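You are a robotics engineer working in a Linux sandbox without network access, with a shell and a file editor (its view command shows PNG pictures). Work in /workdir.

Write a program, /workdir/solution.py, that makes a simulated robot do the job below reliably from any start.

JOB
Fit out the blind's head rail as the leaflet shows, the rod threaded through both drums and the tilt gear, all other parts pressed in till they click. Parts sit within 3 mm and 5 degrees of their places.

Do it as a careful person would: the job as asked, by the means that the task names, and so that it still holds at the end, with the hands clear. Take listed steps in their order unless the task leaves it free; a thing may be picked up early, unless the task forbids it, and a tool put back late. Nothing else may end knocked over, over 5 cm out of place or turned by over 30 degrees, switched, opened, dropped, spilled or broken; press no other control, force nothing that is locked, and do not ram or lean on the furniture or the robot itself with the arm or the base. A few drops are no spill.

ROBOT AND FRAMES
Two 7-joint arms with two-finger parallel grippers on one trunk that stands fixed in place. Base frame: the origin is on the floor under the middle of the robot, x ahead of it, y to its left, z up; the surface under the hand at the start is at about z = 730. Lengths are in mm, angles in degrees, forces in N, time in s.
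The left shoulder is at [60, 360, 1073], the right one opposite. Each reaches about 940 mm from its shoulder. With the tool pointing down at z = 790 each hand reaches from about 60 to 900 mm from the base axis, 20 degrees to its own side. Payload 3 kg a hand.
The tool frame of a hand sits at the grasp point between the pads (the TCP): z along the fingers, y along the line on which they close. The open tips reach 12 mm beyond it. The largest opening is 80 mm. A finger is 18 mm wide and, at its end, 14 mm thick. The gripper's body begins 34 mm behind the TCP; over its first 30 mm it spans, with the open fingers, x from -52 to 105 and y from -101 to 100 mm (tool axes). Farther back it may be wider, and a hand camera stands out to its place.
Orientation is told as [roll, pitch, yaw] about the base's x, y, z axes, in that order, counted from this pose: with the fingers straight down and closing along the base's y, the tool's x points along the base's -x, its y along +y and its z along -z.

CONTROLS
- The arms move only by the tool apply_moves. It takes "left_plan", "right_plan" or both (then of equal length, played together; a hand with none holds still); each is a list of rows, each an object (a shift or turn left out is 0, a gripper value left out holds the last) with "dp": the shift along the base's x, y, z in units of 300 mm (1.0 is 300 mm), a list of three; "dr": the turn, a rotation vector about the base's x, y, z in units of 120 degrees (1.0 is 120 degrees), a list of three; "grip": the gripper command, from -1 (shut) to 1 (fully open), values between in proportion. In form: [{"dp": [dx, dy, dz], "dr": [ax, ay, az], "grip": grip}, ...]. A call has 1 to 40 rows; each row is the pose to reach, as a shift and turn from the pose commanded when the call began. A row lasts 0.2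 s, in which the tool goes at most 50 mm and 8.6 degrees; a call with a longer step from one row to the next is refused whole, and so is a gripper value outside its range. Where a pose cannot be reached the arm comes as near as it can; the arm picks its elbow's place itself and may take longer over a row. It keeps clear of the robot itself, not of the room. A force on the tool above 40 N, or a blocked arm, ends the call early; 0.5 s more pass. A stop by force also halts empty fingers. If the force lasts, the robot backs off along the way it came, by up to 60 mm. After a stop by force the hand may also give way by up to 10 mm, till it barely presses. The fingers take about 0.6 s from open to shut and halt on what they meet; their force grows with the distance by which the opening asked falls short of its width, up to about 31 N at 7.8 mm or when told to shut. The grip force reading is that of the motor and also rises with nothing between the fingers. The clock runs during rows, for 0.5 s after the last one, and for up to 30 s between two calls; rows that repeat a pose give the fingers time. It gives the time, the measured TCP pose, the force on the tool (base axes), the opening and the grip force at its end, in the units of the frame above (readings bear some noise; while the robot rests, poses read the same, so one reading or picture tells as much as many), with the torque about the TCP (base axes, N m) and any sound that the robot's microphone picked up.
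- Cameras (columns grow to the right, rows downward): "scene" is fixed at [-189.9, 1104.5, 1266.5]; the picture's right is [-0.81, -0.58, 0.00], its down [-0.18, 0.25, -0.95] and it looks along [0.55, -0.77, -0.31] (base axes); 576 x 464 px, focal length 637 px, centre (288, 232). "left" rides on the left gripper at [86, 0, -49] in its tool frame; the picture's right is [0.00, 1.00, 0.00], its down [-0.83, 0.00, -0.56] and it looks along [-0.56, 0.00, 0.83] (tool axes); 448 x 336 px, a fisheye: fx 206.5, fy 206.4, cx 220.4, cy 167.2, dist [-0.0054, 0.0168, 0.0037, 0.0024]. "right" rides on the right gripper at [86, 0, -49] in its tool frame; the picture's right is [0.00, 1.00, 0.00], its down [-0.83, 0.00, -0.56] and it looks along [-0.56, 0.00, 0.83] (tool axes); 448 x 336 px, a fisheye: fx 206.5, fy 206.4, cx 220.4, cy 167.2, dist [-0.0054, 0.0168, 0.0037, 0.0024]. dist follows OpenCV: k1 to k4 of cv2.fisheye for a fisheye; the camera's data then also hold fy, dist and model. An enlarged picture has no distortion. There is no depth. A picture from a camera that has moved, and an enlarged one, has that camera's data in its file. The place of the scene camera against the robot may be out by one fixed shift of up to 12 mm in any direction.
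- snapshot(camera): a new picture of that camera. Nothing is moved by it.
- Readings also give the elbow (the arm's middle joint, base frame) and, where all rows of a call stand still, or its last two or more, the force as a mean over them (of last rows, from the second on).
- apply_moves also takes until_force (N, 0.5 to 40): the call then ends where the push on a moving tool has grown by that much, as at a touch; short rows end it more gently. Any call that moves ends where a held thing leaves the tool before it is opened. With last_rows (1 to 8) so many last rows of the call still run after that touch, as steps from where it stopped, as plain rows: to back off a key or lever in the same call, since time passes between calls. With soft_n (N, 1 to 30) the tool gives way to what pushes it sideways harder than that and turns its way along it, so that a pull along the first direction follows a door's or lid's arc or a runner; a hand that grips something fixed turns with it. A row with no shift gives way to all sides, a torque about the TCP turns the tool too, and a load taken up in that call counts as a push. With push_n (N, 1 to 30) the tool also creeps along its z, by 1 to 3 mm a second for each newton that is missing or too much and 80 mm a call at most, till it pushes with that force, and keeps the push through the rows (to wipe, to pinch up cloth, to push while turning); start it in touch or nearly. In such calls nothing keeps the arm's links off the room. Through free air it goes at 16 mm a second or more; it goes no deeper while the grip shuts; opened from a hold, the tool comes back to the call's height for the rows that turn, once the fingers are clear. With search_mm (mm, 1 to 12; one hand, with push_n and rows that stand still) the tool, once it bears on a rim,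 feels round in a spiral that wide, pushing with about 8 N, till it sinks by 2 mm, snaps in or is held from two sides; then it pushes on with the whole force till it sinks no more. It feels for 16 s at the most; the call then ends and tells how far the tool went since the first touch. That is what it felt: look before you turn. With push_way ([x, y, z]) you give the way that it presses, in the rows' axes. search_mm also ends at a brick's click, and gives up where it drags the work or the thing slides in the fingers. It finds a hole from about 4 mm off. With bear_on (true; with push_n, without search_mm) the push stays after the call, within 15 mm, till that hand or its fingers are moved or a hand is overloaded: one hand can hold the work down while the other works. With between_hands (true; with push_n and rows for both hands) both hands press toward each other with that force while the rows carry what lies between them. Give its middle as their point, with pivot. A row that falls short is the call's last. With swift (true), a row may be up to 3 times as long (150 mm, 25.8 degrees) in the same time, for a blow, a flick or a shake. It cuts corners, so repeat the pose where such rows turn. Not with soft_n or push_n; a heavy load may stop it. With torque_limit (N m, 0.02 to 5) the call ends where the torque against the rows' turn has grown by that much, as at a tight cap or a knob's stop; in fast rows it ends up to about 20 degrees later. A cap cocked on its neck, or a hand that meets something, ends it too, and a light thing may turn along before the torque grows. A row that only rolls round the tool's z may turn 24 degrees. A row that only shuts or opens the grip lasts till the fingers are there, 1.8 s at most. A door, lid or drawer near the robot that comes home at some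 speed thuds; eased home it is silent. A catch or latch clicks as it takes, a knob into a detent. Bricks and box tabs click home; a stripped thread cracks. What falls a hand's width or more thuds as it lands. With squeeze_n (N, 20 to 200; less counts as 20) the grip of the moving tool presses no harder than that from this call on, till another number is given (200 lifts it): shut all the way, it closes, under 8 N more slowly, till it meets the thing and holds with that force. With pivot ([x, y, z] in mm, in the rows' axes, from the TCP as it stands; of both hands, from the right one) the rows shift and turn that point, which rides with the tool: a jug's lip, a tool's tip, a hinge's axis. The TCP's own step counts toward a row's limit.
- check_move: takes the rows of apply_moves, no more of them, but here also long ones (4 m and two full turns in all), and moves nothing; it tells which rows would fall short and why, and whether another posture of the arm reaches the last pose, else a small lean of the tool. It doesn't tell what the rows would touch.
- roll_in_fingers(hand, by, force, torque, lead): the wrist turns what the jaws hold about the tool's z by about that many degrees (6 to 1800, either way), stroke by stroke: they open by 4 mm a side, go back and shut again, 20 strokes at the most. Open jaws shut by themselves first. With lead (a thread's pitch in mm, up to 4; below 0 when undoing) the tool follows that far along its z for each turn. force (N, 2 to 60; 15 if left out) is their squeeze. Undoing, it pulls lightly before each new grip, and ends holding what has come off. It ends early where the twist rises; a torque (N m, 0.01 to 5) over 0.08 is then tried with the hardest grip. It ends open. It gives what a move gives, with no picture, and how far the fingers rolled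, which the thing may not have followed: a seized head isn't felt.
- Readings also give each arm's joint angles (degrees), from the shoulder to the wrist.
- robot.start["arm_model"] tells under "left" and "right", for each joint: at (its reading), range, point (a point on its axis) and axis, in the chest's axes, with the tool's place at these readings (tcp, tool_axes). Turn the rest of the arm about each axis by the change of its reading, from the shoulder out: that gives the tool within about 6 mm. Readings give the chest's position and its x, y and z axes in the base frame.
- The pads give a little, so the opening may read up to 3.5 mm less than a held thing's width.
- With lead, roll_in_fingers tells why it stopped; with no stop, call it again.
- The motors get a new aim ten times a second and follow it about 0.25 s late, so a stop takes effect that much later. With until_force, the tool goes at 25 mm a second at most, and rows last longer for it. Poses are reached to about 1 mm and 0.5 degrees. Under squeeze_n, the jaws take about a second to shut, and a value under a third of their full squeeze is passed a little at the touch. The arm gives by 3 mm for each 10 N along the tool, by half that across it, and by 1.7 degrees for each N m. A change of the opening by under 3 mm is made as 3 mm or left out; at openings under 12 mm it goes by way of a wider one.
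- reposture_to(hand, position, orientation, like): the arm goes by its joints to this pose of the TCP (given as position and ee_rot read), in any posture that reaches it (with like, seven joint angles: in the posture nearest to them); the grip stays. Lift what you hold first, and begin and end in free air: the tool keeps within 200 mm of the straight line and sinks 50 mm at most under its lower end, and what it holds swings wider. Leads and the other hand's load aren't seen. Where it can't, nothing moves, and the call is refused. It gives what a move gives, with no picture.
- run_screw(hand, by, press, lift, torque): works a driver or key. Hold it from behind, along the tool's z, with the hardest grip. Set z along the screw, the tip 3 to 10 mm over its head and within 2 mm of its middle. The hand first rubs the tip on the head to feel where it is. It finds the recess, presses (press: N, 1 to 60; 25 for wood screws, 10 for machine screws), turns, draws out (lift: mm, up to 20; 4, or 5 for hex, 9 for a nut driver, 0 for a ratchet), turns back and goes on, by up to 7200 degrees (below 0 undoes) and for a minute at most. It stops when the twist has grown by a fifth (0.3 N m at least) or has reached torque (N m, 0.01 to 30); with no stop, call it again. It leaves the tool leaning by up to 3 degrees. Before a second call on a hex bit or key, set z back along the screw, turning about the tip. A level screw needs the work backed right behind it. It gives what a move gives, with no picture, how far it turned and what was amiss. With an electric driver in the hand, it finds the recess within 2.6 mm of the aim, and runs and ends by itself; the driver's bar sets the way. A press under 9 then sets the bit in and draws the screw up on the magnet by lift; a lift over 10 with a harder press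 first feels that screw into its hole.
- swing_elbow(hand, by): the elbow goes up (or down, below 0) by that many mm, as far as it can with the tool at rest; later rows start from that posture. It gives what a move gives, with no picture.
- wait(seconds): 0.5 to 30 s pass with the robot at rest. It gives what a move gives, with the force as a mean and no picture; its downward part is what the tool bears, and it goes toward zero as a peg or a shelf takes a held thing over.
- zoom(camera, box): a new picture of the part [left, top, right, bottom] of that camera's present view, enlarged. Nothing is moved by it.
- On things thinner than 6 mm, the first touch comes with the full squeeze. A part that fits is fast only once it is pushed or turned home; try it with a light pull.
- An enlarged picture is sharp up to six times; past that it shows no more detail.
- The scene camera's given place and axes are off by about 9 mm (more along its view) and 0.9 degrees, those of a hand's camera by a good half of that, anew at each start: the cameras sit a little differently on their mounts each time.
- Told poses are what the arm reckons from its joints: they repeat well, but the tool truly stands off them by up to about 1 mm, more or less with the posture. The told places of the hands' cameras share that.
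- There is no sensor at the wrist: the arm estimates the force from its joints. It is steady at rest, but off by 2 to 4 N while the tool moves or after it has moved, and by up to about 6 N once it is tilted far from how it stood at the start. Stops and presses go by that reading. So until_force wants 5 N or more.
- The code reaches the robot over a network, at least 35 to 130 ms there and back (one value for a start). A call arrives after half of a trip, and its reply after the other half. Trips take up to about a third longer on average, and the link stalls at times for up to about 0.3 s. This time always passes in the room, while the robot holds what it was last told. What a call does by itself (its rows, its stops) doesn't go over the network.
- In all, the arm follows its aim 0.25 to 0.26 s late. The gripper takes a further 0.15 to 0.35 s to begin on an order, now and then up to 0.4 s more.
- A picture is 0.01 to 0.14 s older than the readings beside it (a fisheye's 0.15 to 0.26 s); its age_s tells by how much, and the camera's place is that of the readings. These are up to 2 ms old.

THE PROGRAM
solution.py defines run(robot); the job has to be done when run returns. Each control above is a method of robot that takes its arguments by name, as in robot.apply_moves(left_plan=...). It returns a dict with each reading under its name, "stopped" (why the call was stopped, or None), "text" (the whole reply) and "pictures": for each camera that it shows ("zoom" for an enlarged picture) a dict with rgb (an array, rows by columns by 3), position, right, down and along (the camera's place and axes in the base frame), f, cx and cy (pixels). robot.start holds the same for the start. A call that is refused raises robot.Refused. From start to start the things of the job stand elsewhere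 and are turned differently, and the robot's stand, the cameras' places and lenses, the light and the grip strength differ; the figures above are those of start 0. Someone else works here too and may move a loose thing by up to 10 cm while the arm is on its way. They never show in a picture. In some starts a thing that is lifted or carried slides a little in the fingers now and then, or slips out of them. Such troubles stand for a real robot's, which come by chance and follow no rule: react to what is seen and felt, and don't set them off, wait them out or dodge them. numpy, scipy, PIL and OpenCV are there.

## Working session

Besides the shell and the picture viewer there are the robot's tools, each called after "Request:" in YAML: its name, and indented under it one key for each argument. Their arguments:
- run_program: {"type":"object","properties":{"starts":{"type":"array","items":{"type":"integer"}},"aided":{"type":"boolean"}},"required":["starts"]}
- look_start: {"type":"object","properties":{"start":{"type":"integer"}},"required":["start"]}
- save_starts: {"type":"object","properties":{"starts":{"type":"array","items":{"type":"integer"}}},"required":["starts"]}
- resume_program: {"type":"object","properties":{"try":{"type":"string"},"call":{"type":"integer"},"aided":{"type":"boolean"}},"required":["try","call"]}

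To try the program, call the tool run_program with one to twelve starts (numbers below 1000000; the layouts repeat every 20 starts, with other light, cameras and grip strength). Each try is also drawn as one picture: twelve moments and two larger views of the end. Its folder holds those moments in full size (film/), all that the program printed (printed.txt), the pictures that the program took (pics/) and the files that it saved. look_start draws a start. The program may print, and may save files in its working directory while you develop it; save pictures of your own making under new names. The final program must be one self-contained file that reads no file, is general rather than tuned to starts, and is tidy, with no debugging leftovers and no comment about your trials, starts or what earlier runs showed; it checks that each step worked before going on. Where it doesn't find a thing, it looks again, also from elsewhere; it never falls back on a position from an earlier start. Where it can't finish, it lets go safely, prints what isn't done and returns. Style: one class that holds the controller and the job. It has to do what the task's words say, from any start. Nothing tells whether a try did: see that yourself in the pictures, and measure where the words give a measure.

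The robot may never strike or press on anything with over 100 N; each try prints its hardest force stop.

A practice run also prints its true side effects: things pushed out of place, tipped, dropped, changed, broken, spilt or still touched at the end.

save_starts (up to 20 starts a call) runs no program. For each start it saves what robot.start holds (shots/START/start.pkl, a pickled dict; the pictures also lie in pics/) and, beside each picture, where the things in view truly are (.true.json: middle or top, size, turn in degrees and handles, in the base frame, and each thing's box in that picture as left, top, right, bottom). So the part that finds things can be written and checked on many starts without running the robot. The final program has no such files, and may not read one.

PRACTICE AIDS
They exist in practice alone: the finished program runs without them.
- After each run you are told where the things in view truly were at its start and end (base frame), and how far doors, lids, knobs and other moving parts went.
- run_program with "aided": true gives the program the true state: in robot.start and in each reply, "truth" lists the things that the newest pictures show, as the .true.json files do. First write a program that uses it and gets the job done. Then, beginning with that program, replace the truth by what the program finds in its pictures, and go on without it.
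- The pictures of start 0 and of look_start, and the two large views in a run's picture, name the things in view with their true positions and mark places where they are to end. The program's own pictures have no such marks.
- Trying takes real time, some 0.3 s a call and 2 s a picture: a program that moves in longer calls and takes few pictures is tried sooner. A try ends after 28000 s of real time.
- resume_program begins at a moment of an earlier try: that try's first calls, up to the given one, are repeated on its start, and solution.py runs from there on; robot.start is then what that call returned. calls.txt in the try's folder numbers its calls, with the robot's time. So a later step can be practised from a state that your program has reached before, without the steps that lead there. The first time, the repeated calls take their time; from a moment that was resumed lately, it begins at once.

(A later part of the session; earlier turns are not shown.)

```bash
cd /workdir; cat dev/src/50_job.py
```

```text
# ---------------------------------------------------------------- the controller and the job

class RailFitter:
    """Finds the parts and fits them into the rail in the leaflet's order."""

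    def __init__(self, robot):
        self.robot = robot
        self.readings = robot.start
        self.troubles = (RuntimeError, ValueError, cv2.error, robot.Refused)
        self.clicks = 0
        self.mounts = {hand: np.eye(4) for hand in HANDS}
        self.casts = {hand: np.zeros(2) for hand in HANDS}
        self.lenses = {}
        self.board = self.rail = self.rests = self.table = None
        self.fixtures, self.loose, self.fitted = [], [], []
        self.held = self.placed = self.lost = None
        self.steps = list(STEPS)
        self.mishaps = 0

    # ---- moving

    def tool(self, hand):
        turn = Rotation.from_euler('xyz', self.readings[f'{hand}_ee_rot'], degrees=True).as_rotvec(degrees=True)
        return pose(self.readings[f'{hand}_position'], turn) @ DOWN

    def opening(self, hand):
        return self.readings[f'{hand}_opening']

    def holds(self, hand):
        """What that hand holds, if anything."""
        return self.held if self.held and self.held.hand == hand else None

    def obstacles(self):
        """The tall things that a whole arm has to keep off."""
        return [thing for thing in self.fixtures if thing.name in ('leaflet', 'table')]

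    def play(self, plans, **options):
        """Plays rows on one or both arms; tells whether they ran to their end."""
        count = max(len(rows) for rows in plans.values())
        plans = {f'{hand}_plan': rows + rows[-1:] * (count - len(rows)) for hand, rows in plans.items()}
        self.readings = self.robot.apply_moves(**plans, **options)
        heard = [line for line in self.readings['text'].splitlines() if line.startswith('heard')]
        self.clicks += any('snap' in line or 'click' in line for line in heard)
        return not self.readings['stopped'] and 'out of reach' not in self.readings['text']

    def follow(self, ways, step=45.0, opening=None, **options):
        """Moves each hand through its poses, straight from one to the next; tells whether all arrived."""
        pending = {}
        for hand, targets in ways.items():
            pending[hand] = []
            for first, last in zip([self.tool(hand), *targets], targets):
                pending[hand] += poses_between(hand, first, last, step) + [last]
        grip = {} if opening is None else {'grip': min(opening / 40 - 1, 1.0)}
        while pending:
            plans = {hand: [{**row_to(self.tool(hand), place), **grip} for place in places[:40]] for hand, places in pending.items()}
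            if not self.play(plans, **options):
                return False
            pending = {hand: places[40:] for hand, places in pending.items() if places[40:]}
        return True

    def move(self, hand, *targets, **options):
        """A move through free air, which has to succeed."""
        if self.follow({hand: list(targets)}, **options):
            return
        if self.readings['stopped'] or length(self.tool(hand)[:3, 3] - targets[-1][:3, 3]) > 2:
            raise RuntimeError(f'the {hand} hand was stopped: {self.readings["stopped"] or "out of reach"}')

    def trim(self, hand, target):
        """Takes out what a move has left of its error."""
        for _ in range(3):
            error = inverse(self.tool(hand)) @ target
            if length(error[:3, 3]) < 0.35 and length(turn_of(error)) < 0.2:
                return
            self.move(hand, target)

    def set_opening(self, hand, opening):
        for _ in range(2):
            self.play({hand: [{'grip': min(opening / 40 - 1, 1.0)}] * 2})
            if opening == 0 or abs(self.opening(hand) - opening) < 2:
                return

    def route(self, hand, last):
        """Poses that lead a hand over all things to the last pose, round the leaflet if need be."""
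        first = self.tool(hand)
        ends = [raised(end, self.holds(hand)) for end in (first, last)]
        tall = [thing for thing in self.fixtures if thing.name == 'leaflet']
        for retreat in (0, 60, 130):
            corners = [shifted(end, (-retreat, 0, retreat / 2)) for end in ends]
            straight = poses_between(hand, *corners, 90, 32)
            way = [raised(place, self.holds(hand)) for place in straight]
            if all(room_for(hand, place, 80, tall) > 10 for place in way[:-1]):
                break
        lift = max(high[2, 3] - low[2, 3] for high, low in zip(way, straight))
        way = [ends[0], *(shifted(corner, (0, 0, lift)) for corner in corners), ends[1], last]
        return [place for before, place in zip([first, *way], way) if not np.allclose(before, place, atol=1e-3)] or [last]

    def attempt(self, control, **arguments):
        """Uses a control that the robot may refuse; tells whether it ran to its end."""
        try:
            self.readings = control(**arguments)
        except self.robot.Refused:
            return False
        return not self.readings['stopped']

    def reposture(self, hand, tool, joints):
        """Goes to a pose by the joints, in the posture nearest to these; tells whether it could."""
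        turn = Rotation.from_matrix((tool @ DOWN)[:3, :3]).as_euler('xyz', degrees=True)
        return self.attempt(self.robot.reposture_to, hand=hand, position=tool[:3, 3].tolist(), orientation=turn.tolist(),
                            like=joints.tolist())

    def rehearsed(self, hand, corners):
        """The arm's posture after its tool would have gone through these poses, and its least leeway on the way."""
        joints, least = rehearse(hand, np.array([self.readings[f'{hand}_joint angles']]), [self.tool(hand), *corners], self.obstacles())
        return joints, least[0]

    def ready_for(self, hand, corners):
        """Lifts a hand and swings its arm round it, if that eases the way through these poses."""
        high = shifted(raised(self.tool(hand), self.holds(hand)), (0, 0, 20))
        postures = best_swing(hand, self.rehearsed(hand, [high])[0], [high, *corners], self.obstacles())
        if postures:
            self.follow({hand: [high]})
        if not all(self.reposture(hand, high, posture) for posture in postures):
            _, points, _ = arm_at(hand, np.array([self.readings[f'{hand}_joint angles'], postures[-1]]))
            self.attempt(self.robot.swing_elbow, hand=hand, by=float(points[1, 3, 2] - points[0, 3, 2]))

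    def glide(self, hand, target, onward=(), **options):
        """Moves a hand over all things to the target, where it takes on a posture that suits the poses to come."""
        self.ready_for(hand, self.route(hand, target))
        if self.rehearsed(hand, self.route(hand, target))[1] < -0.3 and not self.holds(hand):
            self.follow({hand: [shifted(raised(self.tool(hand)), (0, 0, 50))]})
            self.reposture(hand, pose((450, 250 * SIDE[hand], 1030)) @ DOWN, PLAIN_JOINTS)
            self.ready_for(hand, self.route(hand, target))
        self.move(hand, *self.route(hand, target), **options)
        if onward:
            self.ready_for(hand, [target, *onward])
            if length(self.tool(hand)[:3, 3] - target[:3, 3]) > 5:
                self.move(hand, target)

    def park(self, hand):
        """Puts an idle hand out of the other's way, short of the wall."""
        wall = carry(self.board.pose, (0, WALL_Y, 0))[1]
        place = pose((580, max(510 * SIDE[hand], wall + 150), 1040)) @ DOWN
        if length(self.tool(hand)[:3, 3] - place[:3, 3]) > 20 and not self.holds(hand):
            self.glide(hand, place)

    def travel(self, hand, target, onward=(), **options):
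        self.park(HANDS[1 - HANDS.index(hand)])
        self.glide(hand, target, onward, **options)

    def look_at(self, hand, point, distance, bearing, dip):
        """Puts a hand's camera where it sees the point along that bearing, down by dip."""
        tool = eased(hand, viewing(point, distance, bearing, dip))
        if not np.allclose(self.tool(hand), tool, atol=1.5) or length(turn_of(inverse(tool) @ self.tool(hand))) > 2:
            self.travel(hand, tool, opening=80)

    # ---- looking

    def view_of(self, hand, picture):
        """A picture with its camera's true pose, and the hand's own fingers as what may hide things."""
        eye, tool = pose(picture['position']), self.tool(hand)
        eye[:3, :3] = Rotation.from_matrix(np.transpose([picture[axis] for axis in ('right', 'down', 'along')])).as_matrix()
        rgb = np.asarray(picture['rgb'], np.uint8)
        return SimpleNamespace(
            rgb=rgb, tensor=edge_tensor(rgb), cast=self.casts[hand], colours={}, tool=tool,
            eye=tool @ self.mounts[hand] @ inverse(tool) @ eye, lens=picture.get('dist'),
            centre=np.array([picture['cx'], picture['cy']]) - 0.5, focal=(picture['f'], picture.get('fy', picture['f'])),
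            blinds=[thing for each in HANDS for thing in gripper(self.tool(each), self.opening(each))])

    def snapshot(self, hand):
        self.lenses[hand] = self.view_of(hand, self.robot.snapshot(camera=hand)['pictures'][hand])
        return self.lenses[hand]

    def aimed(self, hand):
        """A hand's last wide view, moved to where its camera is now."""
        wide = self.lenses[hand]
        return SimpleNamespace(**{**vars(wide), 'eye': self.tool(hand) @ inverse(wide.tool) @ wide.eye})

    def sees(self, hand, point):
        return in_frame(self.aimed(hand), project(self.aimed(hand), [point])[0], 8)

    def zoom(self, hand, point, radius):
        """An enlarged view of what lies within the radius round the point."""
        wide = self.aimed(hand)
        size = np.array(wide.rgb.shape[1::-1])
        half = np.clip(wide.focal[0] * np.arctan(radius / length(point - wide.eye[:3, 3])), 38, 160)
        pixel = np.clip(project(wide, [point])[0], half, size - half)
        frame = [int(value) for value in (*(pixel - half), *(pixel + half))]
        return self.view_of(hand, self.robot.zoom(camera=hand, box=frame)['pictures']['zoom'])

    def around(self, *apart):
        """All things but those named."""
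        return [thing for thing in self.fixtures + self.fitted + self.loose if not any(thing is one for one in apart)]

    # ---- getting to know the cameras and the work place

    def overview(self, middle, dip=76):
        """Wide views of both hands from high over the board."""
        tools = {hand: eased(hand, viewing(carry(middle, (10, aside, 385)), 0, heading(middle[:, 0]), dip))
                 for hand, aside in (('left', 270), ('right', -130))}
        for hand in sorted(HANDS, key=lambda hand: SIDE[hand] * (self.tool(hand) - tools[hand])[1, 3]):
            self.glide(hand, tools[hand], opening=80)
        return [self.snapshot(hand) for hand in HANDS]

    def find_board(self):
        """Finds the board, and the cameras' places on their mounts from their own finger pads."""
        views = []
        for middle in ((420, -50), (540, -110), (420, 70)):
            for hand, view in zip(HANDS, self.overview(pose((*middle, BOARD_Z)), 80)):
                self.casts[hand] = cast_of(view)
                self.mounts[hand] = self.pads_error(view) @ self.mounts[hand]
                views.append(self.snapshot(hand))
            place = board_from(views)
            if place is not None:
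                break
        else:
            raise RuntimeError('the work board is not in sight')
        place = refine(SHAPES['board'], place, views, (8, 8, 0, 0, 0, 1), reaches=(14, 10, 6, 4))
        self.board = make_thing(SHAPES['board'], place, 'board')
        self.rail = make_thing(SHAPES['rail'], place @ pose(RAIL_ON_BOARD), 'rail')
        self.rests = make_thing(SHAPES['rests'], place, 'rests')
        self.table = make_thing(SHAPES['table'], place, 'table')
        self.fixtures = [self.board, self.rail, self.rests, self.table]

    @staticmethod
    def pads_error(view):
        """The camera's shift that explains where it sees the open finger pads."""
        view = SimpleNamespace(**{**vars(view), 'blinds': []})
        ray = -CAMERA_AT / length(CAMERA_AT)
        shifts = shift_grid(18, 0.7) @ [np.cross(ray, (0, 1, 0)), (0, 1, 0), ray] @ view.tool[:3, :3].T
        places = [view.tool @ pose(depth * ray) for depth in range(-17, 18, 2)]
        places = search(SHAPES['pads'], places, shifts, [view], kind='gear', cell=0.7, keep=5)
        place, score = best_fit(SHAPES['pads'], places, [view], (5, 5, 5, 0, 0, 0), reaches=(2, 1.5, 1))
        return pose(-(inverse(view.tool) @ place)[:3, 3]) if score > 0.4 else np.eye(4)

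    def calibrate(self, hand):
        """Measures a camera's mount from its finger pads and from four views of the rail; gives the rail's pose."""
        rail, shape = self.rail.pose, self.rail.shape
        aim = np.array([0, 120.0 * SIDE[hand], 8])
        bearing = heading(carry(rail, aim) - shoulder(hand))
        views = []
        for turn, dip in ((0, 90), (70 * SIDE[hand], 60), (0, 60), (-90 * SIDE[hand], 60)):
            self.look_at(hand, carry(rail, aim), 215, bearing + turn, dip)
            views.append(self.zoom(hand, carry(self.tool(hand), (-25, 0, 80)), 125))

        def seen(index):
            tool, own = views[index].tool, slice(10 + 6 * index, 16 + 6 * index)
            return lambda n: (tool @ inverse(mount_error(n[own]) @ mount_error(n)) @ inverse(tool)
                              @ rail @ pose(n[6:9], (0, 0, n[9])))

        spread = np.array([0.8] * 3 + [0.4] * 3 + [8, 8, 0.5, 1] + ([0.4] * 3 + [0.1] * 3) * len(views))
        marks, slopes, offsets = aim + box((0,), (-60, 60), (0,)), [], []
        for index, view in enumerate(views):
            places = search(shape, [rail @ pose((0, y, 0)) for y in range(-16, 17, 2)],
                            np.outer(np.arange(-14, 15), rail[:3, 0]), [view], view.blinds, cell=1.0, keep=6)
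            place, score = best_fit(shape, places, [view], (3, 3, 1, 0.2, 0.2, 1), reaches=(2.5, 1.5, 1))
            if score > 0.5:
                before = project(view, carry(rail, marks))
                offsets += list((project(view, carry(place, marks)) - before).ravel())
                slopes += list(np.transpose([(project(view, carry(seen(index)(step), marks)) - before).ravel() * 100
                                             for step in np.eye(len(spread)) / 100]))
        if len(offsets) < 8:
            raise RuntimeError('the rail does not show where its jig is')
        slopes = np.array(slopes)
        start = np.linalg.solve(slopes.T @ slopes + np.diag(0.4 / spread ** 2), slopes.T @ offsets)
        sightings = [(shape, view, seen(index), view.blinds) for index, view in enumerate(views)]
        sightings += [(SHAPES['pads'], view, lambda n, tool=view.tool: tool @ inverse(mount_error(n)), []) for view in views]
        numbers = fit_edges(sightings, spread, (2.5, 2, 1.5, 1, 1), start)
        self.mounts[hand] = mount_error(numbers) @ self.mounts[hand]
        return rail @ pose(numbers[6:9], (0, 0, numbers[9]))

    def prepare(self):
        self.find_board()
        rails = [self.calibrate(hand) for hand in HANDS]
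        ends = [carry(rail, (0, 120 * SIDE[hand], 0)) for hand, rail in zip(HANDS, rails)]
        self.rail.pose = pose((*np.mean(ends, axis=0)[:2], BOARD_Z), (0, 0, heading(ends[0] - ends[1]) - 90))
        self.board.pose = self.rests.pose = self.rail.pose @ inverse(pose(RAIL_ON_BOARD))

    def forget(self, part):
        self.loose = [thing for thing in self.loose if thing is not part]

    def missing(self):
        """The kinds of the parts that are still to be fitted and whose places aren't known."""
        return Counter(kind for kind, _ in self.steps) - Counter(part.name for part in self.loose)

    def survey(self, needed):
        """Finds the leaflet and the loose parts, looking again from elsewhere while the needed kind is missing."""
        stations = [((0, 0, 0), 76, 3), ((-60, 90, -40), 70, 4), ((60, -110, -40), 90, 4)]
        first = self.mishaps // 2 % 3
        for shift, dip, groups in stations[first:] + stations[:first]:
            views = self.overview(self.board.pose @ pose(shift), dip)
            if not any(thing.name == 'leaflet' for thing in self.fixtures):
                place, clearness = leaflet_from(views, self.board)
                if clearness > 0.6:
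                    self.fixtures.append(make_thing(SHAPES['leaflet'], place, 'leaflet'))
            self.loose = [part for part in self.loose if colour_share(part.name, part.pose, views, self.around(part)) > 0.2]
            close_ups = {}
            for kind in sorted(self.missing(), key=SEARCH_ORDER.index):
                self.loose += self.find_rod(views) if kind == 'rod' else self.find(kind, views, close_ups, groups)
            if not self.missing() or (groups > 3 and needed not in self.missing()):
                break

    def find_rod(self, views):
        known = self.around(self.rail, self.board, self.table)
        place = rod_from(views, self.board, known)
        if place is None:
            return []
        return [make_thing(SHAPES['rod'], refine(SHAPES['rod'], place, views, (5, 0, 0, 0, 0, 2), known, (8, 5, 4)), 'rod')]

    def find(self, kind, views, close_ups, groups):
        """The missing parts of a kind, from close-ups of the likely spots in the wide views."""
        count, found = self.missing()[kind], []
        known = self.around(self.rests, self.board, self.table)
        spots = [(spot, groups) for spot in likely_spots(views, kind, self.board, known, count + 4)]
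        if self.lost and self.lost.name == kind:
            x, y, _ = carry(inverse(self.rail.pose), middle_of(self.lost))
            in_rail = [(carry(self.rail.pose, (0, y + step, 10)), 4) for step in (0, 50, -50) if abs(x) < 70]
            spots = spots[:1] + in_rail + spots[1:]
        for spot, tried in spots:
            near = next((key for key in close_ups if length(spot - key) < 15), tuple(spot))
            if near not in close_ups:
                close_ups[near] = [self.zoom(hand, spot, 72) for hand in HANDS if self.sees(hand, spot)]
            levels = [z for z, side in ((BOARD_Z, 1), (TABLE_Z, -1)) if side * beyond_edge(self.board, spot) < 40]
            place, score = identify(kind, spot, levels, close_ups[near], self.around(), tried)
            if score > (0.68 if groups < 4 else 0.6):
                found.append((score, make_thing(SHAPES[kind], settle(kind, place, close_ups[near], self.around()), kind)))
                found.sort(key=lambda pair: -pair[0])
                found = [pair for k, pair in enumerate(found)
                         if all(length(middle_of(pair[1]) - middle_of(other)) > 20 for _, other in found[:k])]
            if sum(score > SURE for score, _ in found) >= count:
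                break
        return [part for _, part in found[:count]]
```

```bash
cd /workdir; grep -n "def search" -A42 dev/src/30_vision.py; python3 -m pyflakes solution.py 2>&1 | head
```

```text
203:def search(shape, places, shifts, views, others=(), kind=None, cell=2.0, keep=8):
204-    """The best of the given poses, each moved by the best of the shifts, by edges and colour."""
205-    anchor = carry(places[0], shape.middle)
206-    inside = shape.middle + 0.9 * (shape.skin[::max(1, len(shape.skin) // 40)] - shape.middle)
207-    scores = np.zeros((len(places), len(shifts)))
208-    for view in views:
209-        zoom = min(1.0, 1 / (cell * pixels_per_mm(view, anchor)))
210-        moves = np.round((project(view, anchor + shifts) - project(view, [anchor])) * zoom).astype(int)
211-        pad = np.abs(moves).max()
212-        grow = np.ones((2 * int(1 / zoom) + 1,) * 2, np.uint8)
213-        layers = [cv2.dilate(edge_strength(view.tensor, np.cos(a), np.sin(a)).astype(np.float32), grow)
214-                  for a in np.arange(12) * np.pi / 12]
215-        layers = [layer / (layer + 2) for layer in layers] + ([likeness(view, kind)] if kind else [])
216-        layers = np.array([cv2.resize(cv2.GaussianBlur(layer, (0, 0), 0.7 / zoom), None, fx=zoom, fy=zoom,
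217-                                      interpolation=cv2.INTER_AREA) for layer in layers])
218-        windows = sliding_window_view(np.pad(layers, ((0, 0), (pad, pad), (pad, pad))), (2 * pad + 1,) * 2, (1, 2))
219-        corner = np.array(layers.shape[:0:-1]) - 1
220-        for score, place in zip(scores, places):
221-            _, pixels, normals, weights = outline(shape, place, view, others, every=2)
222-            bins = np.round(np.arctan2(normals[:, 1], normals[:, 0]) / np.pi * 12).astype(int) % 12
223-            weights = weights / (weights.sum() + 3)
224-            if kind:
225-                pixels = np.vstack([pixels, project(view, carry(place, inside))])
226-                bins = np.append(bins, [12] * len(inside))
227-                weights = np.append(weights, [0.5 / len(inside)] * len(inside))
228-            columns, rows = np.clip(((pixels + 0.5) * zoom).astype(int), 0, corner).T
229-            total = np.tensordot(weights.astype(np.float32), windows[bins, rows, columns], 1)
230-            score += total[moves[:, 1] + pad, moves[:, 0] + pad]
231-    return [shifted(places[i], shifts[scores[i].argmax()]) for i in np.argsort(-scores.max(axis=1))[:keep]]
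232-
233-
234-def shift_grid(span, step, levels=(0,)):
235-    side = np.arange(-span, span + step / 2, step)
236-    return box(side, side, levels)
237-
238-
239-def slide_onto(view, point, lines):
240-    """The shift across the line of sight that lays these outlines, which lie round the point, best on the view's edges."""
241-    _, pixels, normals, weights = map(np.concatenate, zip(*lines))
242-    if len(pixels) < 5:
243-        return np.zeros(3)
244-    shifts = shift_grid(11, 0.6) @ view.eye[:3, :3].T
245-    moves = project(view, point + shifts) - project(view, [point])
python3.13: No module named pyflakes
```

Request:
run_program:
  starts: [50000,51001,52002,53003,54004,55005,56006,57007,58008,59009,60010,61011]

```text
start 50000: the program ran to its end; ended at 559 s after 288 calls; force stops 0; side effects: none; picture: runs/036_start50000/film.png
truly, at the start (base frame, mm): tape drum middle [448.0, -68.0, 766.0], turned -90.0 degrees; tape drum middle [448.0, -153.0, 766.0], turned -90.0 degrees; tilt rod middle [541.0, 67.0, 769.0], turned -90.0 degrees; cord lock middle [409.0, -4.0, 756.0], turned -178.0 degrees; end plug middle [530.0, 407.0, 773.0], turned -90.0 degrees; drum cradle middle [512.0, 461.0, 769.0], turned 104.0 degrees; end plug middle [530.0, -273.0, 773.0], turned -90.0 degrees; drum cradle middle [448.0, 172.0, 769.0], turned -90.0 degrees; tilt gear middle [605.0, 361.0, 755.0], turned -136.0 degrees; centre brace middle [448.0, 87.0, 773.0], turned -90.0 degrees; teal work board middle [420.0, 67.0, 751.0], turned -90.0 degrees; head rail middle [340.0, 197.0, 768.0], turned -90.0 degrees; leaflet middle [788.0, 76.0, 863.0], turned -86.0 degrees
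truly, at the end (base frame, mm): tape drum middle [340.0, 294.0, 773.0], turned -90.0 degrees; tape drum middle [340.0, 104.0, 773.0], turned 90.0 degrees; tilt rod middle [340.0, 199.0, 773.0], turned -90.0 degrees; cord lock middle [340.0, 23.0, 759.0], turned -90.0 degrees; end plug middle [340.0, 416.0, 776.0], turned 90.0 degrees; drum cradle middle [340.0, 293.0, 773.0], turned 90.0 degrees; end plug middle [340.0, -21.0, 776.0], turned -90.0 degrees; drum cradle middle [340.0, 103.0, 773.0], turned -90.0 degrees; tilt gear middle [340.0, 378.0, 776.0], turned -90.0 degrees; centre brace middle [340.0, 198.0, 776.0], turned -90.0 degrees
The head rail is fitted out.

start 51001: the program ran to its end; ended at 462 s after 258 calls; force stops 1, the hardest at 40 N; side effects: none; picture: runs/036_start51001/film.png
truly, at the start (base frame, mm): tape drum middle [498.0, -118.0, 766.0], turned -90.0 degrees; tape drum middle [498.0, -203.0, 766.0], turned -90.0 degrees; tilt rod middle [591.0, 17.0, 769.0], turned -90.0 degrees; cord lock middle [416.0, -216.0, 756.0], turned -59.0 degrees; end plug middle [580.0, 357.0, 773.0], turned -90.0 degrees; drum cradle middle [541.0, 441.0, 760.0], turned 10.0 degrees; end plug middle [580.0, -323.0, 773.0], turned -90.0 degrees; drum cradle middle [478.0, 112.0, 769.0], turned -99.0 degrees; tilt gear middle [569.0, 303.0, 773.0], turned 47.0 degrees; centre brace middle [498.0, 37.0, 773.0], turned -90.0 degrees; head rail middle [390.0, 147.0, 768.0], turned -90.0 degrees; leaflet middle [850.0, 87.0, 863.0], turned -92.0 degrees; teal work board middle [470.0, 17.0, 751.0], turned -90.0 degrees
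truly, at the end (base frame, mm): tape drum middle [391.0, 244.0, 773.0], turned -90.0 degrees; tape drum middle [391.0, 54.0, 773.0], turned -90.0 degrees; tilt rod middle [391.0, 148.0, 773.0], turned -90.0 degrees; cord lock middle [391.0, -27.0, 759.0], turned -90.0 degrees; end plug middle [390.0, 367.0, 776.0], turned -90.0 degrees; drum cradle middle [391.0, 243.0, 773.0], turned 90.0 degrees; end plug middle [391.0, -71.0, 776.0], turned -90.0 degrees; drum cradle middle [391.0, 53.0, 773.0], turned -90.0 degrees; tilt gear middle [391.0, 328.0, 776.0], turned 90.0 degrees; centre brace middle [391.0, 148.0, 776.0], turned -89.0 degrees
drum cradle: it is no longer where it was found
The head rail is fitted out.

start 52002: the program ran to its end; ended at 508 s after 293 calls; force stops 0; side effects: none; picture: runs/036_start52002/film.png
truly, at the start (base frame, mm): tape drum middle [448.0, -218.0, 766.0], turned -90.0 degrees; tape drum middle [448.0, -303.0, 766.0], turned -90.0 degrees; tilt rod middle [541.0, -83.0, 769.0], turned -90.0 degrees; cord lock middle [372.0, -337.0, 756.0], turned 174.0 degrees; end plug middle [530.0, 257.0, 773.0], turned -90.0 degrees; drum cradle middle [474.0, 102.0, 769.0], turned -103.0 degrees; end plug middle [530.0, -423.0, 773.0], turned -90.0 degrees; drum cradle middle [433.0, 186.0, 769.0], turned -167.0 degrees; tilt gear middle [609.0, 249.0, 755.0], turned 90.0 degrees; centre brace middle [448.0, -63.0, 773.0], turned -90.0 degrees; teal work board middle [420.0, -83.0, 751.0], turned -90.0 degrees; leaflet middle [741.0, -148.0, 863.0], turned -95.0 degrees; head rail middle [340.0, 47.0, 768.0], turned -90.0 degrees
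truly, at the end (base frame, mm): tape drum middle [340.0, 144.0, 773.0], turned 90.0 degrees; tape drum middle [340.0, -46.0, 773.0], turned -90.0 degrees; tilt rod middle [340.0, 49.0, 773.0], turned -90.0 degrees; cord lock middle [341.0, -127.0, 759.0], turned 90.0 degrees; end plug middle [340.0, 268.0, 776.0], turned -89.0 degrees; drum cradle middle [340.0, -47.0, 773.0], turned -90.0 degrees; end plug middle [341.0, -171.0, 776.0], turned -90.0 degrees; drum cradle middle [340.0, 143.0, 773.0], turned -90.0 degrees; tilt gear middle [340.0, 228.0, 776.0], turned 90.0 degrees; centre brace middle [340.0, 48.0, 776.0], turned -90.0 degrees
The head rail is fitted out.

start 53003: the program ran to its end; ended at 515 s after 287 calls; force stops 0; side effects: none; picture: runs/036_start53003/film.png
truly, at the start (base frame, mm): tape drum middle [498.0, -118.0, 766.0], turned -90.0 degrees; tape drum middle [498.0, -203.0, 766.0], turned -90.0 degrees; tilt rod middle [591.0, 17.0, 769.0], turned -90.0 degrees; cord lock middle [425.0, -189.0, 756.0], turned 62.0 degrees; end plug middle [580.0, 357.0, 773.0], turned -90.0 degrees; drum cradle middle [603.0, 433.0, 764.0], turned 49.0 degrees; end plug middle [580.0, -323.0, 773.0], turned -90.0 degrees; drum cradle middle [522.0, 153.0, 769.0], turned -56.0 degrees; tilt gear middle [683.0, 269.0, 755.0], turned -110.0 degrees; centre brace middle [498.0, 37.0, 773.0], turned -90.0 degrees; head rail middle [390.0, 147.0, 768.0], turned -90.0 degrees; leaflet middle [841.0, -1.0, 863.0], turned -100.0 degrees; teal work board middle [470.0, 17.0, 751.0], turned -90.0 degrees
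truly, at the end (base frame, mm): tape drum middle [389.0, 244.0, 773.0], turned -90.0 degrees; tape drum middle [390.0, 54.0, 773.0], turned -90.0 degrees; tilt rod middle [390.0, 148.0, 773.0], turned -90.0 degrees; cord lock middle [390.0, -27.0, 759.0], turned 90.0 degrees; end plug middle [389.0, 367.0, 776.0], turned -90.0 degrees; drum cradle middle [390.0, 243.0, 773.0], turned 90.0 degrees; end plug middle [391.0, -71.0, 776.0], turned -90.0 degrees; drum cradle middle [390.0, 53.0, 773.0], turned -90.0 degrees; tilt gear middle [389.0, 328.0, 776.0], turned -89.0 degrees; centre brace middle [390.0, 148.0, 776.0], turned -90.0 degrees
tilt rod: the right hand was stopped: stopped in row 3 (right hand): the held thing left the tool; the commanded pose is now the measured one
The head rail is fitted out.

start 54004: the program ran to its end; ended at 505 s after 272 calls; force stops 0; side effects: none; picture: runs/036_start54004/film.png
truly, at the start (base frame, mm): tape drum middle [498.0, -218.0, 766.0], turned -90.0 degrees; tape drum middle [498.0, -303.0, 766.0], turned -90.0 degrees; tilt rod middle [591.0, -83.0, 769.0], turned -90.0 degrees; cord lock middle [398.0, -295.0, 756.0], turned 122.0 degrees; end plug middle [580.0, 257.0, 773.0], turned -90.0 degrees; drum cradle middle [485.0, 46.0, 769.0], turned 55.0 degrees; end plug middle [580.0, -423.0, 773.0], turned -90.0 degrees; drum cradle middle [490.0, 209.0, 769.0], turned 66.0 degrees; tilt gear middle [677.0, -55.0, 747.0], turned -138.0 degrees; centre brace middle [498.0, -63.0, 773.0], turned -90.0 degrees; head rail middle [390.0, 47.0, 768.0], turned -90.0 degrees; leaflet middle [827.0, -12.0, 863.0], turned -72.0 degrees; teal work board middle [470.0, -83.0, 751.0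], turned -90.0 degrees
truly, at the end (base frame, mm): tape drum middle [390.0, 144.0, 773.0], turned 90.0 degrees; tape drum middle [390.0, -46.0, 773.0], turned -90.0 degrees; tilt rod middle [390.0, 49.0, 773.0], turned -90.0 degrees; cord lock middle [390.0, -127.0, 759.0], turned 90.0 degrees; end plug middle [390.0, 267.0, 776.0], turned -90.0 degrees; drum cradle middle [390.0, -47.0, 773.0], turned 90.0 degrees; end plug middle [390.0, -171.0, 776.0], turned -90.0 degrees; drum cradle middle [390.0, 143.0, 773.0], turned 90.0 degrees; tilt gear middle [390.0, 228.0, 776.0], turned -90.0 degrees; centre brace middle [390.0, 48.0, 776.0], turned -90.0 degrees
The head rail is fitted out.

start 55005: the program ran to its end; ended at 625 s after 313 calls; force stops 0; side effects: none; picture: runs/036_start55005/film.png
truly, at the start (base frame, mm): tape drum middle [448.0, -118.0, 766.0], turned -90.0 degrees; tape drum middle [448.0, -203.0, 766.0], turned -90.0 degrees; tilt rod middle [541.0, 17.0, 769.0], turned -90.0 degrees; cord lock middle [365.0, -236.0, 756.0], turned 8.0 degrees; end plug middle [530.0, 357.0, 773.0], turned -90.0 degrees; drum cradle middle [414.0, 96.0, 769.0], turned 30.0 degrees; end plug middle [530.0, -323.0, 773.0], turned -90.0 degrees; drum cradle middle [455.0, -26.0, 769.0], turned -144.0 degrees; tilt gear middle [611.0, 375.0, 755.0], turned -97.0 degrees; centre brace middle [448.0, 37.0, 773.0], turned -90.0 degrees; leaflet middle [708.0, 20.0, 863.0], turned -93.0 degrees; head rail middle [340.0, 147.0, 768.0], turned -90.0 degrees; teal work board middle [420.0, 17.0, 751.0], turned -90.0 degrees
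truly, at the end (base frame, mm): tape drum middle [340.0, 244.0, 773.0], turned 90.0 degrees; tape drum middle [340.0, 54.0, 773.0], turned -90.0 degrees; tilt rod middle [340.0, 148.0, 773.0], turned -90.0 degrees; cord lock middle [340.0, -27.0, 759.0], turned -91.0 degrees; end plug middle [340.0, 367.0, 776.0], turned 90.0 degrees; drum cradle middle [340.0, 243.0, 773.0], turned 90.0 degrees; end plug middle [340.0, -71.0, 776.0], turned -90.0 degrees; drum cradle middle [340.0, 53.0, 773.0], turned -90.0 degrees; tilt gear middle [340.0, 328.0, 776.0], turned -90.0 degrees; centre brace middle [340.0, 148.0, 776.0], turned -90.0 degrees
cord lock: the right hand was stopped: stopped in row 7 (right hand): the held thing left the tool; the commanded pose is now the measured one
The head rail is fitted out.

start 56006: the program ran to its end; ended at 594 s after 322 calls; force stops 0; side effects: none; picture: runs/036_start56006/film.png
truly, at the start (base frame, mm): tape drum middle [448.0, -168.0, 766.0], turned -90.0 degrees; tape drum middle [448.0, -253.0, 766.0], turned -90.0 degrees; tilt rod middle [541.0, -33.0, 769.0], turned -90.0 degrees; cord lock middle [412.0, -77.0, 756.0], turned 111.0 degrees; end plug middle [530.0, 307.0, 773.0], turned -90.0 degrees; drum cradle middle [575.0, 391.0, 760.0], turned -180.0 degrees; end plug middle [530.0, -373.0, 773.0], turned -90.0 degrees; drum cradle middle [455.0, 99.0, 769.0], turned -109.0 degrees; tilt gear middle [625.0, 269.0, 755.0], turned 146.0 degrees; centre brace middle [448.0, -13.0, 773.0], turned -90.0 degrees; leaflet middle [754.0, -120.0, 863.0], turned -93.0 degrees; teal work board middle [420.0, -33.0, 751.0], turned -90.0 degrees
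truly, at the end (base frame, mm): tape drum middle [339.0, 194.0, 773.0], turned 90.0 degrees; tape drum middle [339.0, 4.0, 773.0], turned -90.0 degrees; tilt rod middle [339.0, 98.0, 773.0], turned -90.0 degrees; cord lock middle [339.0, -77.0, 759.0], turned 90.0 degrees; end plug middle [339.0, 317.0, 776.0], turned 90.0 degrees; drum cradle middle [339.0, 193.0, 773.0], turned -90.0 degrees; end plug middle [339.0, -121.0, 776.0], turned -91.0 degrees; drum cradle middle [339.0, 3.0, 773.0], turned -90.0 degrees; tilt gear middle [339.0, 278.0, 776.0], turned 90.0 degrees; centre brace middle [339.0, 98.0, 776.0], turned -90.0 degrees
cord lock: the fingers did not get hold of it
end plug: the left hand was stopped: stopped in row 18 (left hand): the held thing left the tool; the commanded pose is now the measured one
The head rail is fitted out.

start 57007: the program ran to its end; ended at 540 s after 295 calls; force stops 0; side effects: none; picture: runs/036_start57007/film.png
truly, at the start (base frame, mm): tape drum middle [548.0, -268.0, 766.0], turned -90.0 degrees; tape drum middle [548.0, -353.0, 766.0], turned -90.0 degrees; tilt rod middle [641.0, -133.0, 769.0], turned -90.0 degrees; cord lock middle [464.0, -369.0, 756.0], turned 124.0 degrees; end plug middle [630.0, 207.0, 773.0], turned -90.0 degrees; drum cradle middle [596.0, 289.0, 762.0], turned -47.0 degrees; end plug middle [630.0, -473.0, 773.0], turned -90.0 degrees; drum cradle middle [519.0, -33.0, 769.0], turned -175.0 degrees; tilt gear middle [715.0, 80.0, 747.0], turned 94.0 degrees; centre brace middle [548.0, -113.0, 773.0], turned -90.0 degrees; head rail middle [440.0, -3.0, 768.0], turned -90.0 degrees; teal work board middle [520.0, -133.0, 751.0], turned -90.0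 degrees; leaflet middle [851.0, -126.0, 863.0], turned -91.0 degrees
truly, at the end (base frame, mm): tape drum middle [439.0, 93.0, 774.0], turned -90.0 degrees; tape drum middle [440.0, -96.0, 773.0], turned -90.0 degrees; tilt rod middle [440.0, -2.0, 773.0], turned -90.0 degrees; cord lock middle [440.0, -177.0, 759.0], turned 90.0 degrees; end plug middle [439.0, 217.0, 776.0], turned -90.0 degrees; drum cradle middle [439.0, 93.0, 773.0], turned -90.0 degrees; end plug middle [440.0, -221.0, 776.0], turned -90.0 degrees; drum cradle middle [439.0, -97.0, 773.0], turned 90.0 degrees; tilt gear middle [439.0, 178.0, 776.0], turned 90.0 degrees; centre brace middle [439.0, -2.0, 776.0], turned -90.0 degrees
tape drum: the right hand was stopped: stopped in row 7 (right hand): the held thing left the tool; the commanded pose is now the measured one
The head rail is fitted out.

start 58008: the program ran to its end; ended at 448 s after 261 calls; force stops 0; side effects: none; picture: runs/036_start58008/film.png
truly, at the start (base frame, mm): tape drum middle [498.0, -218.0, 766.0], turned -90.0 degrees; tape drum middle [498.0, -303.0, 766.0], turned -90.0 degrees; tilt rod middle [591.0, -83.0, 769.0], turned -90.0 degrees; cord lock middle [428.0, -279.0, 756.0], turned 86.0 degrees; end plug middle [580.0, 257.0, 773.0], turned -90.0 degrees; drum cradle middle [473.0, 199.0, 769.0], turned 75.0 degrees; end plug middle [580.0, -423.0, 773.0], turned -90.0 degrees; drum cradle middle [514.0, 43.0, 769.0], turned -16.0 degrees; tilt gear middle [652.0, 237.0, 755.0], turned 172.0 degrees; centre brace middle [498.0, -63.0, 773.0], turned -90.0 degrees; leaflet middle [781.0, -116.0, 863.0], turned -82.0 degrees; teal work board middle [470.0, -83.0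, 751.0], turned -90.0 degrees; head rail middle [390.0, 47.0, 768.0], turned -90.0 degrees
truly, at the end (base frame, mm): tape drum middle [390.0, 143.0, 773.0], turned 90.0 degrees; tape drum middle [391.0, -46.0, 773.0], turned -90.0 degrees; tilt rod middle [390.0, 47.0, 773.0], turned -90.0 degrees; cord lock middle [391.0, -127.0, 759.0], turned 90.0 degrees; end plug middle [390.0, 267.0, 776.0], turned -90.0 degrees; drum cradle middle [390.0, 143.0, 773.0], turned 90.0 degrees; end plug middle [391.0, -171.0, 776.0], turned -90.0 degrees; drum cradle middle [391.0, -47.0, 773.0], turned -90.0 degrees; tilt gear middle [390.0, 228.0, 776.0], turned -90.0 degrees; centre brace middle [390.0, 48.0, 776.0], turned -90.0 degrees
The head rail is fitted out.

start 59009: the program ran to its end; ended at 484 s after 276 calls; force stops 0; side effects: none; picture: runs/036_start59009/film.png
truly, at the start (base frame, mm): tape drum middle [448.0, -168.0, 766.0], turned -90.0 degrees; tape drum middle [448.0, -253.0, 766.0], turned -90.0 degrees; tilt rod middle [541.0, -33.0, 769.0], turned -90.0 degrees; cord lock middle [441.0, -380.0, 756.0], turned 106.0 degrees; end plug middle [530.0, 307.0, 773.0], turned -90.0 degrees; drum cradle middle [521.0, 403.0, 758.0], turned -63.0 degrees; end plug middle [530.0, -373.0, 773.0], turned -90.0 degrees; drum cradle middle [433.0, 178.0, 769.0], turned -131.0 degrees; tilt gear middle [607.0, 237.0, 755.0], turned -70.0 degrees; centre brace middle [448.0, -13.0, 773.0], turned -90.0 degrees; leaflet middle [764.0, -18.0, 863.0], turned -93.0 degrees; teal work board middle [420.0, -33.0, 751.0], turned -90.0 degrees
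truly, at the end (base frame, mm): tape drum middle [339.0, 194.0, 773.0], turned 90.0 degrees; tape drum middle [340.0, 4.0, 773.0], turned -90.0 degrees; tilt rod middle [339.0, 98.0, 773.0], turned -90.0 degrees; cord lock middle [339.0, -77.0, 759.0], turned 90.0 degrees; end plug middle [339.0, 317.0, 776.0], turned 90.0 degrees; drum cradle middle [339.0, 193.0, 773.0], turned -90.0 degrees; end plug middle [339.0, -121.0, 776.0], turned -90.0 degrees; drum cradle middle [339.0, 3.0, 773.0], turned -90.0 degrees; tilt gear middle [339.0, 278.0, 776.0], turned -90.0 degrees; centre brace middle [339.0, 98.0, 776.0], turned -90.0 degrees
The head rail is fitted out.

start 60010: the program ran to its end; ended at 755 s after 317 calls; force stops 0; side effects: none; picture: runs/036_start60010/film.png
truly, at the start (base frame, mm): tape drum middle [598.0, -218.0, 766.0], turned -90.0 degrees; tape drum middle [598.0, -303.0, 766.0], turned -90.0 degrees; tilt rod middle [691.0, -83.0, 769.0], turned -90.0 degrees; cord lock middle [584.0, -113.0, 756.0], turned 12.0 degrees; end plug middle [680.0, 257.0, 773.0], turned -90.0 degrees; drum cradle middle [756.0, 325.0, 759.0], turned -10.0 degrees; end plug middle [680.0, -423.0, 773.0], turned -90.0 degrees; drum cradle middle [622.0, 178.0, 769.0], turned 49.0 degrees; tilt gear middle [757.0, 135.0, 755.0], turned -171.0 degrees; centre brace middle [598.0, -63.0, 773.0], turned -90.0 degrees; teal work board middle [570.0, -83.0, 751.0], turned -90.0 degrees; head rail middle [490.0, 47.0, 768.0], turned -90.0 degrees
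truly, at the end (base frame, mm): tape drum middle [490.0, 144.0, 773.0], turned -90.0 degrees; tape drum middle [490.0, -46.0, 773.0], turned -90.0 degrees; tilt rod middle [490.0, 48.0, 773.0], turned -90.0 degrees; cord lock middle [490.0, -127.0, 759.0], turned -90.0 degrees; end plug middle [490.0, 267.0, 776.0], turned -90.0 degrees; drum cradle middle [490.0, 143.0, 773.0], turned 90.0 degrees; end plug middle [491.0, -171.0, 776.0], turned -90.0 degrees; drum cradle middle [490.0, -47.0, 773.0], turned 90.0 degrees; tilt gear middle [490.0, 228.0, 776.0], turned 90.0 degrees; centre brace middle [490.0, 48.0, 776.0], turned -90.0 degrees
tilt gear: the left hand was stopped: stopped in row 3 (left hand): the held thing left the tool; the commanded pose is now the measured one
tilt gear: the left hand was stopped: stopped in row 3 (left hand): the held thing left the tool; the commanded pose is now the measured one
The head rail is fitted out.

start 61011: the program ran to its end; ended at 494 s after 266 calls; force stops 1, the hardest at 40 N; side effects: none; picture: runs/036_start61011/film.png
truly, at the start (base frame, mm): tape drum middle [498.0, -68.0, 766.0], turned -90.0 degrees; tape drum middle [498.0, -153.0, 766.0], turned -90.0 degrees; tilt rod middle [591.0, 67.0, 769.0], turned -90.0 degrees; cord lock middle [504.0, 27.0, 756.0], turned -84.0 degrees; end plug middle [580.0, 407.0, 773.0], turned -90.0 degrees; drum cradle middle [491.0, 422.0, 769.0], turned 8.0 degrees; end plug middle [580.0, -273.0, 773.0], turned -90.0 degrees; drum cradle middle [489.0, 200.0, 769.0], turned 50.0 degrees; tilt gear middle [672.0, 381.0, 755.0], turned 37.0 degrees; centre brace middle [498.0, 87.0, 773.0], turned -90.0 degrees; teal work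 board middle [470.0, 67.0, 751.0], turned -90.0 degrees; head rail middle [390.0, 197.0, 768.0], turned -90.0 degrees; leaflet middle [804.0, 1.0, 863.0], turned -94.0 degrees
truly, at the end (base frame, mm): tape drum middle [390.0, 294.0, 773.0], turned -90.0 degrees; tape drum middle [390.0, 104.0, 773.0], turned -90.0 degrees; tilt rod middle [390.0, 198.0, 773.0], turned -90.0 degrees; cord lock middle [390.0, 23.0, 759.0], turned -90.0 degrees; end plug middle [390.0, 417.0, 776.0], turned -91.0 degrees; drum cradle middle [390.0, 293.0, 773.0], turned 90.0 degrees; end plug middle [390.0, -21.0, 776.0], turned -90.0 degrees; drum cradle middle [390.0, 103.0, 773.0], turned 90.0 degrees; tilt gear middle [390.0, 378.0, 776.0], turned 90.0 degrees; centre brace middle [390.0, 198.0, 776.0], turned -90.0 degrees
drum cradle: the left hand was stopped: stopped in row 3 (left hand): the held thing left the tool; the commanded pose is now the measured one
The head rail is fitted out.
```

```bash
cd /workdir; ls runs/036_start60010; cat > /tmp/chk.py <<'E'
import numpy as np
# board middle at start; then ends: drum,drum,rod,lock,plug,cradle,plug,cradle,gear,brace as (x,y,z,turn)
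D={
50000:((420,67),[(340,294,773,-90),(340,104,773,90),(340,199,773,-90),(340,23,759,-90),(340,416,776,90),(340,293,773,90),(340,-21,776,-90),(340,103,773,-90),(340,378,776,-90),(340,198,776,-90)]),
51001:((470,17),[(391,244,773,-90),(391,54,773,-90),(391,148,773,-90),(391,-27,759,-90),(390,367,776,-90),(391,243,773,90),(391,-71,776,-90),(391,53,773,-90),(391,328,776,90),(391,148,776,-89)]),
52002:((420,-83),[(340,144,773,90),(340,-46,773,-90),(340,49,773,-90),(341,-127,759,90),(340,268,776,-89),(340,143,773,-90),(341,-171,776,-90),(340,-47,773,-90),(340,228,776,90),(340,48,776,-90)]),
53003:((470,17),[(389,244,773,-90),(390,54,773,-90),(390,148,773,-90),(390,-27,759,90),(389,367,776,-90),(390,243,773,90),(391,-71,776,-90),(390,53,773,-90),(389,328,776,-89),(390,148,776,-90)]),
54004:((470,-83),[(390,144,773,90),(390,-46,773,-90),(390,49,773,-90),(390,-127,759,90),(390,267,776,-90),(390,143,773,90),(390,-171,776,-90),(390,-47,773,90),(390,228,776,-90),(390,48,776,-90)]),
55005:((420,17),[(340,244,773,90),(340,54,773,-90),(340,148,773,-90),(340,-27,759,-91),(340,367,776,90),(340,243,773,90),(340,-71,776,-90),(340,53,773,-90),(340,328,776,-90),(340,148,776,-90)]),
56006:((420,-33),[(339,194,773,90),(339,4,773,-90),(339,98,773,-90),(339,-77,759,90),(339,317,776,90),(339,193,773,-90),(339,-121,776,-91),(339,3,773,-90),(339,278,776,90),(339,98,776,-90)]),
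57007:((520,-133),[(439,93,774,-90),(440,-96,773,-90),(440,-2,773,-90),(440,-177,759,90),(439,217,776,-90),(439,93,773,-90),(440,-221,776,-90),(439,-97,773,90),(439,178,776,90),(439,-2,776,-90)]),
58008:((470,-83),[(390,143,773,90),(391,-46,773,-90),(390,47,773,-90),(391,-127,759,90),(390,267,776,-90),(390,143,773,90),(391,-171,776,-90),(391,-47,773,-90),(390,228,776,-90),(390,48,776,-90)]),
59009:((420,-33),[(339,194,773,90),(340,4,773,-90),(339,98,773,-90),(339,-77,759,90),(339,317,776,90),(339,193,773,-90),(339,-121,776,-90),(339,3,773,-90),(339,278,776,-90),(339,98,776,-90)]),
60010:((570,-83),[(490,144,773,-90),(490,-46,773,-90),(490,48,773,-90),(490,-127,759,-90),(490,267,776,-90),(490,143,773,90),(491,-171,776,-90),(490,-47,773,90),(490,228,776,90),(490,48,776,-90)]),
61011:((470,67),[(390,294,773,-90),(390,104,773,-90),(390,198,773,-90),(390,23,759,-90),(390,417,776,-91),(390,293,773,90),(390,-21,776,-90),(390,103,773,90),(390,378,776,90),(390,198,776,-90)]),
}
Y=[95,-95,0,-175,219,95,-219,-95,180,0];Z=[773,773,773,759,776,773,776,773,776,776]
for s,(b,e) in D.items():
    e=np.array(e,float);goal=np.c_[[b[0]-80]*10,b[1]+130+np.array(Y),Z]
    d=e[:,:3]-goal; rail=np.median(d[[3,4,5,6,7,8,9]],0)*(1,1,0)
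    print(s,'worst vs rail as it started %.1f mm; vs rail as it ended %.1f mm; worst turn %d deg'%(np.linalg.norm(d,axis=1).max(),np.linalg.norm(d-rail,axis=1).max(),np.abs(np.abs(e[:,3])-90).max()))
E
python3 /tmp/chk.py
```

```text
calls.txt
film
film.png
pics
printed.txt
solution.py
50000 worst vs rail as it started 2.0 mm; vs rail as it ended 1.0 mm; worst turn 0 deg
51001 worst vs rail as it started 2.2 mm; vs rail as it ended 1.0 mm; worst turn 1 deg
52002 worst vs rail as it started 2.0 mm; vs rail as it ended 1.0 mm; worst turn 1 deg
53003 worst vs rail as it started 2.2 mm; vs rail as it ended 1.4 mm; worst turn 1 deg
54004 worst vs rail as it started 2.0 mm; vs rail as it ended 1.0 mm; worst turn 0 deg
55005 worst vs rail as it started 2.0 mm; vs rail as it ended 1.0 mm; worst turn 1 deg
56006 worst vs rail as it started 2.2 mm; vs rail as it ended 1.0 mm; worst turn 1 deg
57007 worst vs rail as it started 2.0 mm; vs rail as it ended 1.4 mm; worst turn 0 deg
58008 worst vs rail as it started 2.2 mm; vs rail as it ended 1.4 mm; worst turn 0 deg
59009 worst vs rail as it started 2.2 mm; vs rail as it ended 1.4 mm; worst turn 0 deg
60010 worst vs rail as it started 2.0 mm; vs rail as it ended 1.0 mm; worst turn 0 deg
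61011 worst vs rail as it started 2.0 mm; vs rail as it ended 1.0 mm; worst turn 1 deg
```

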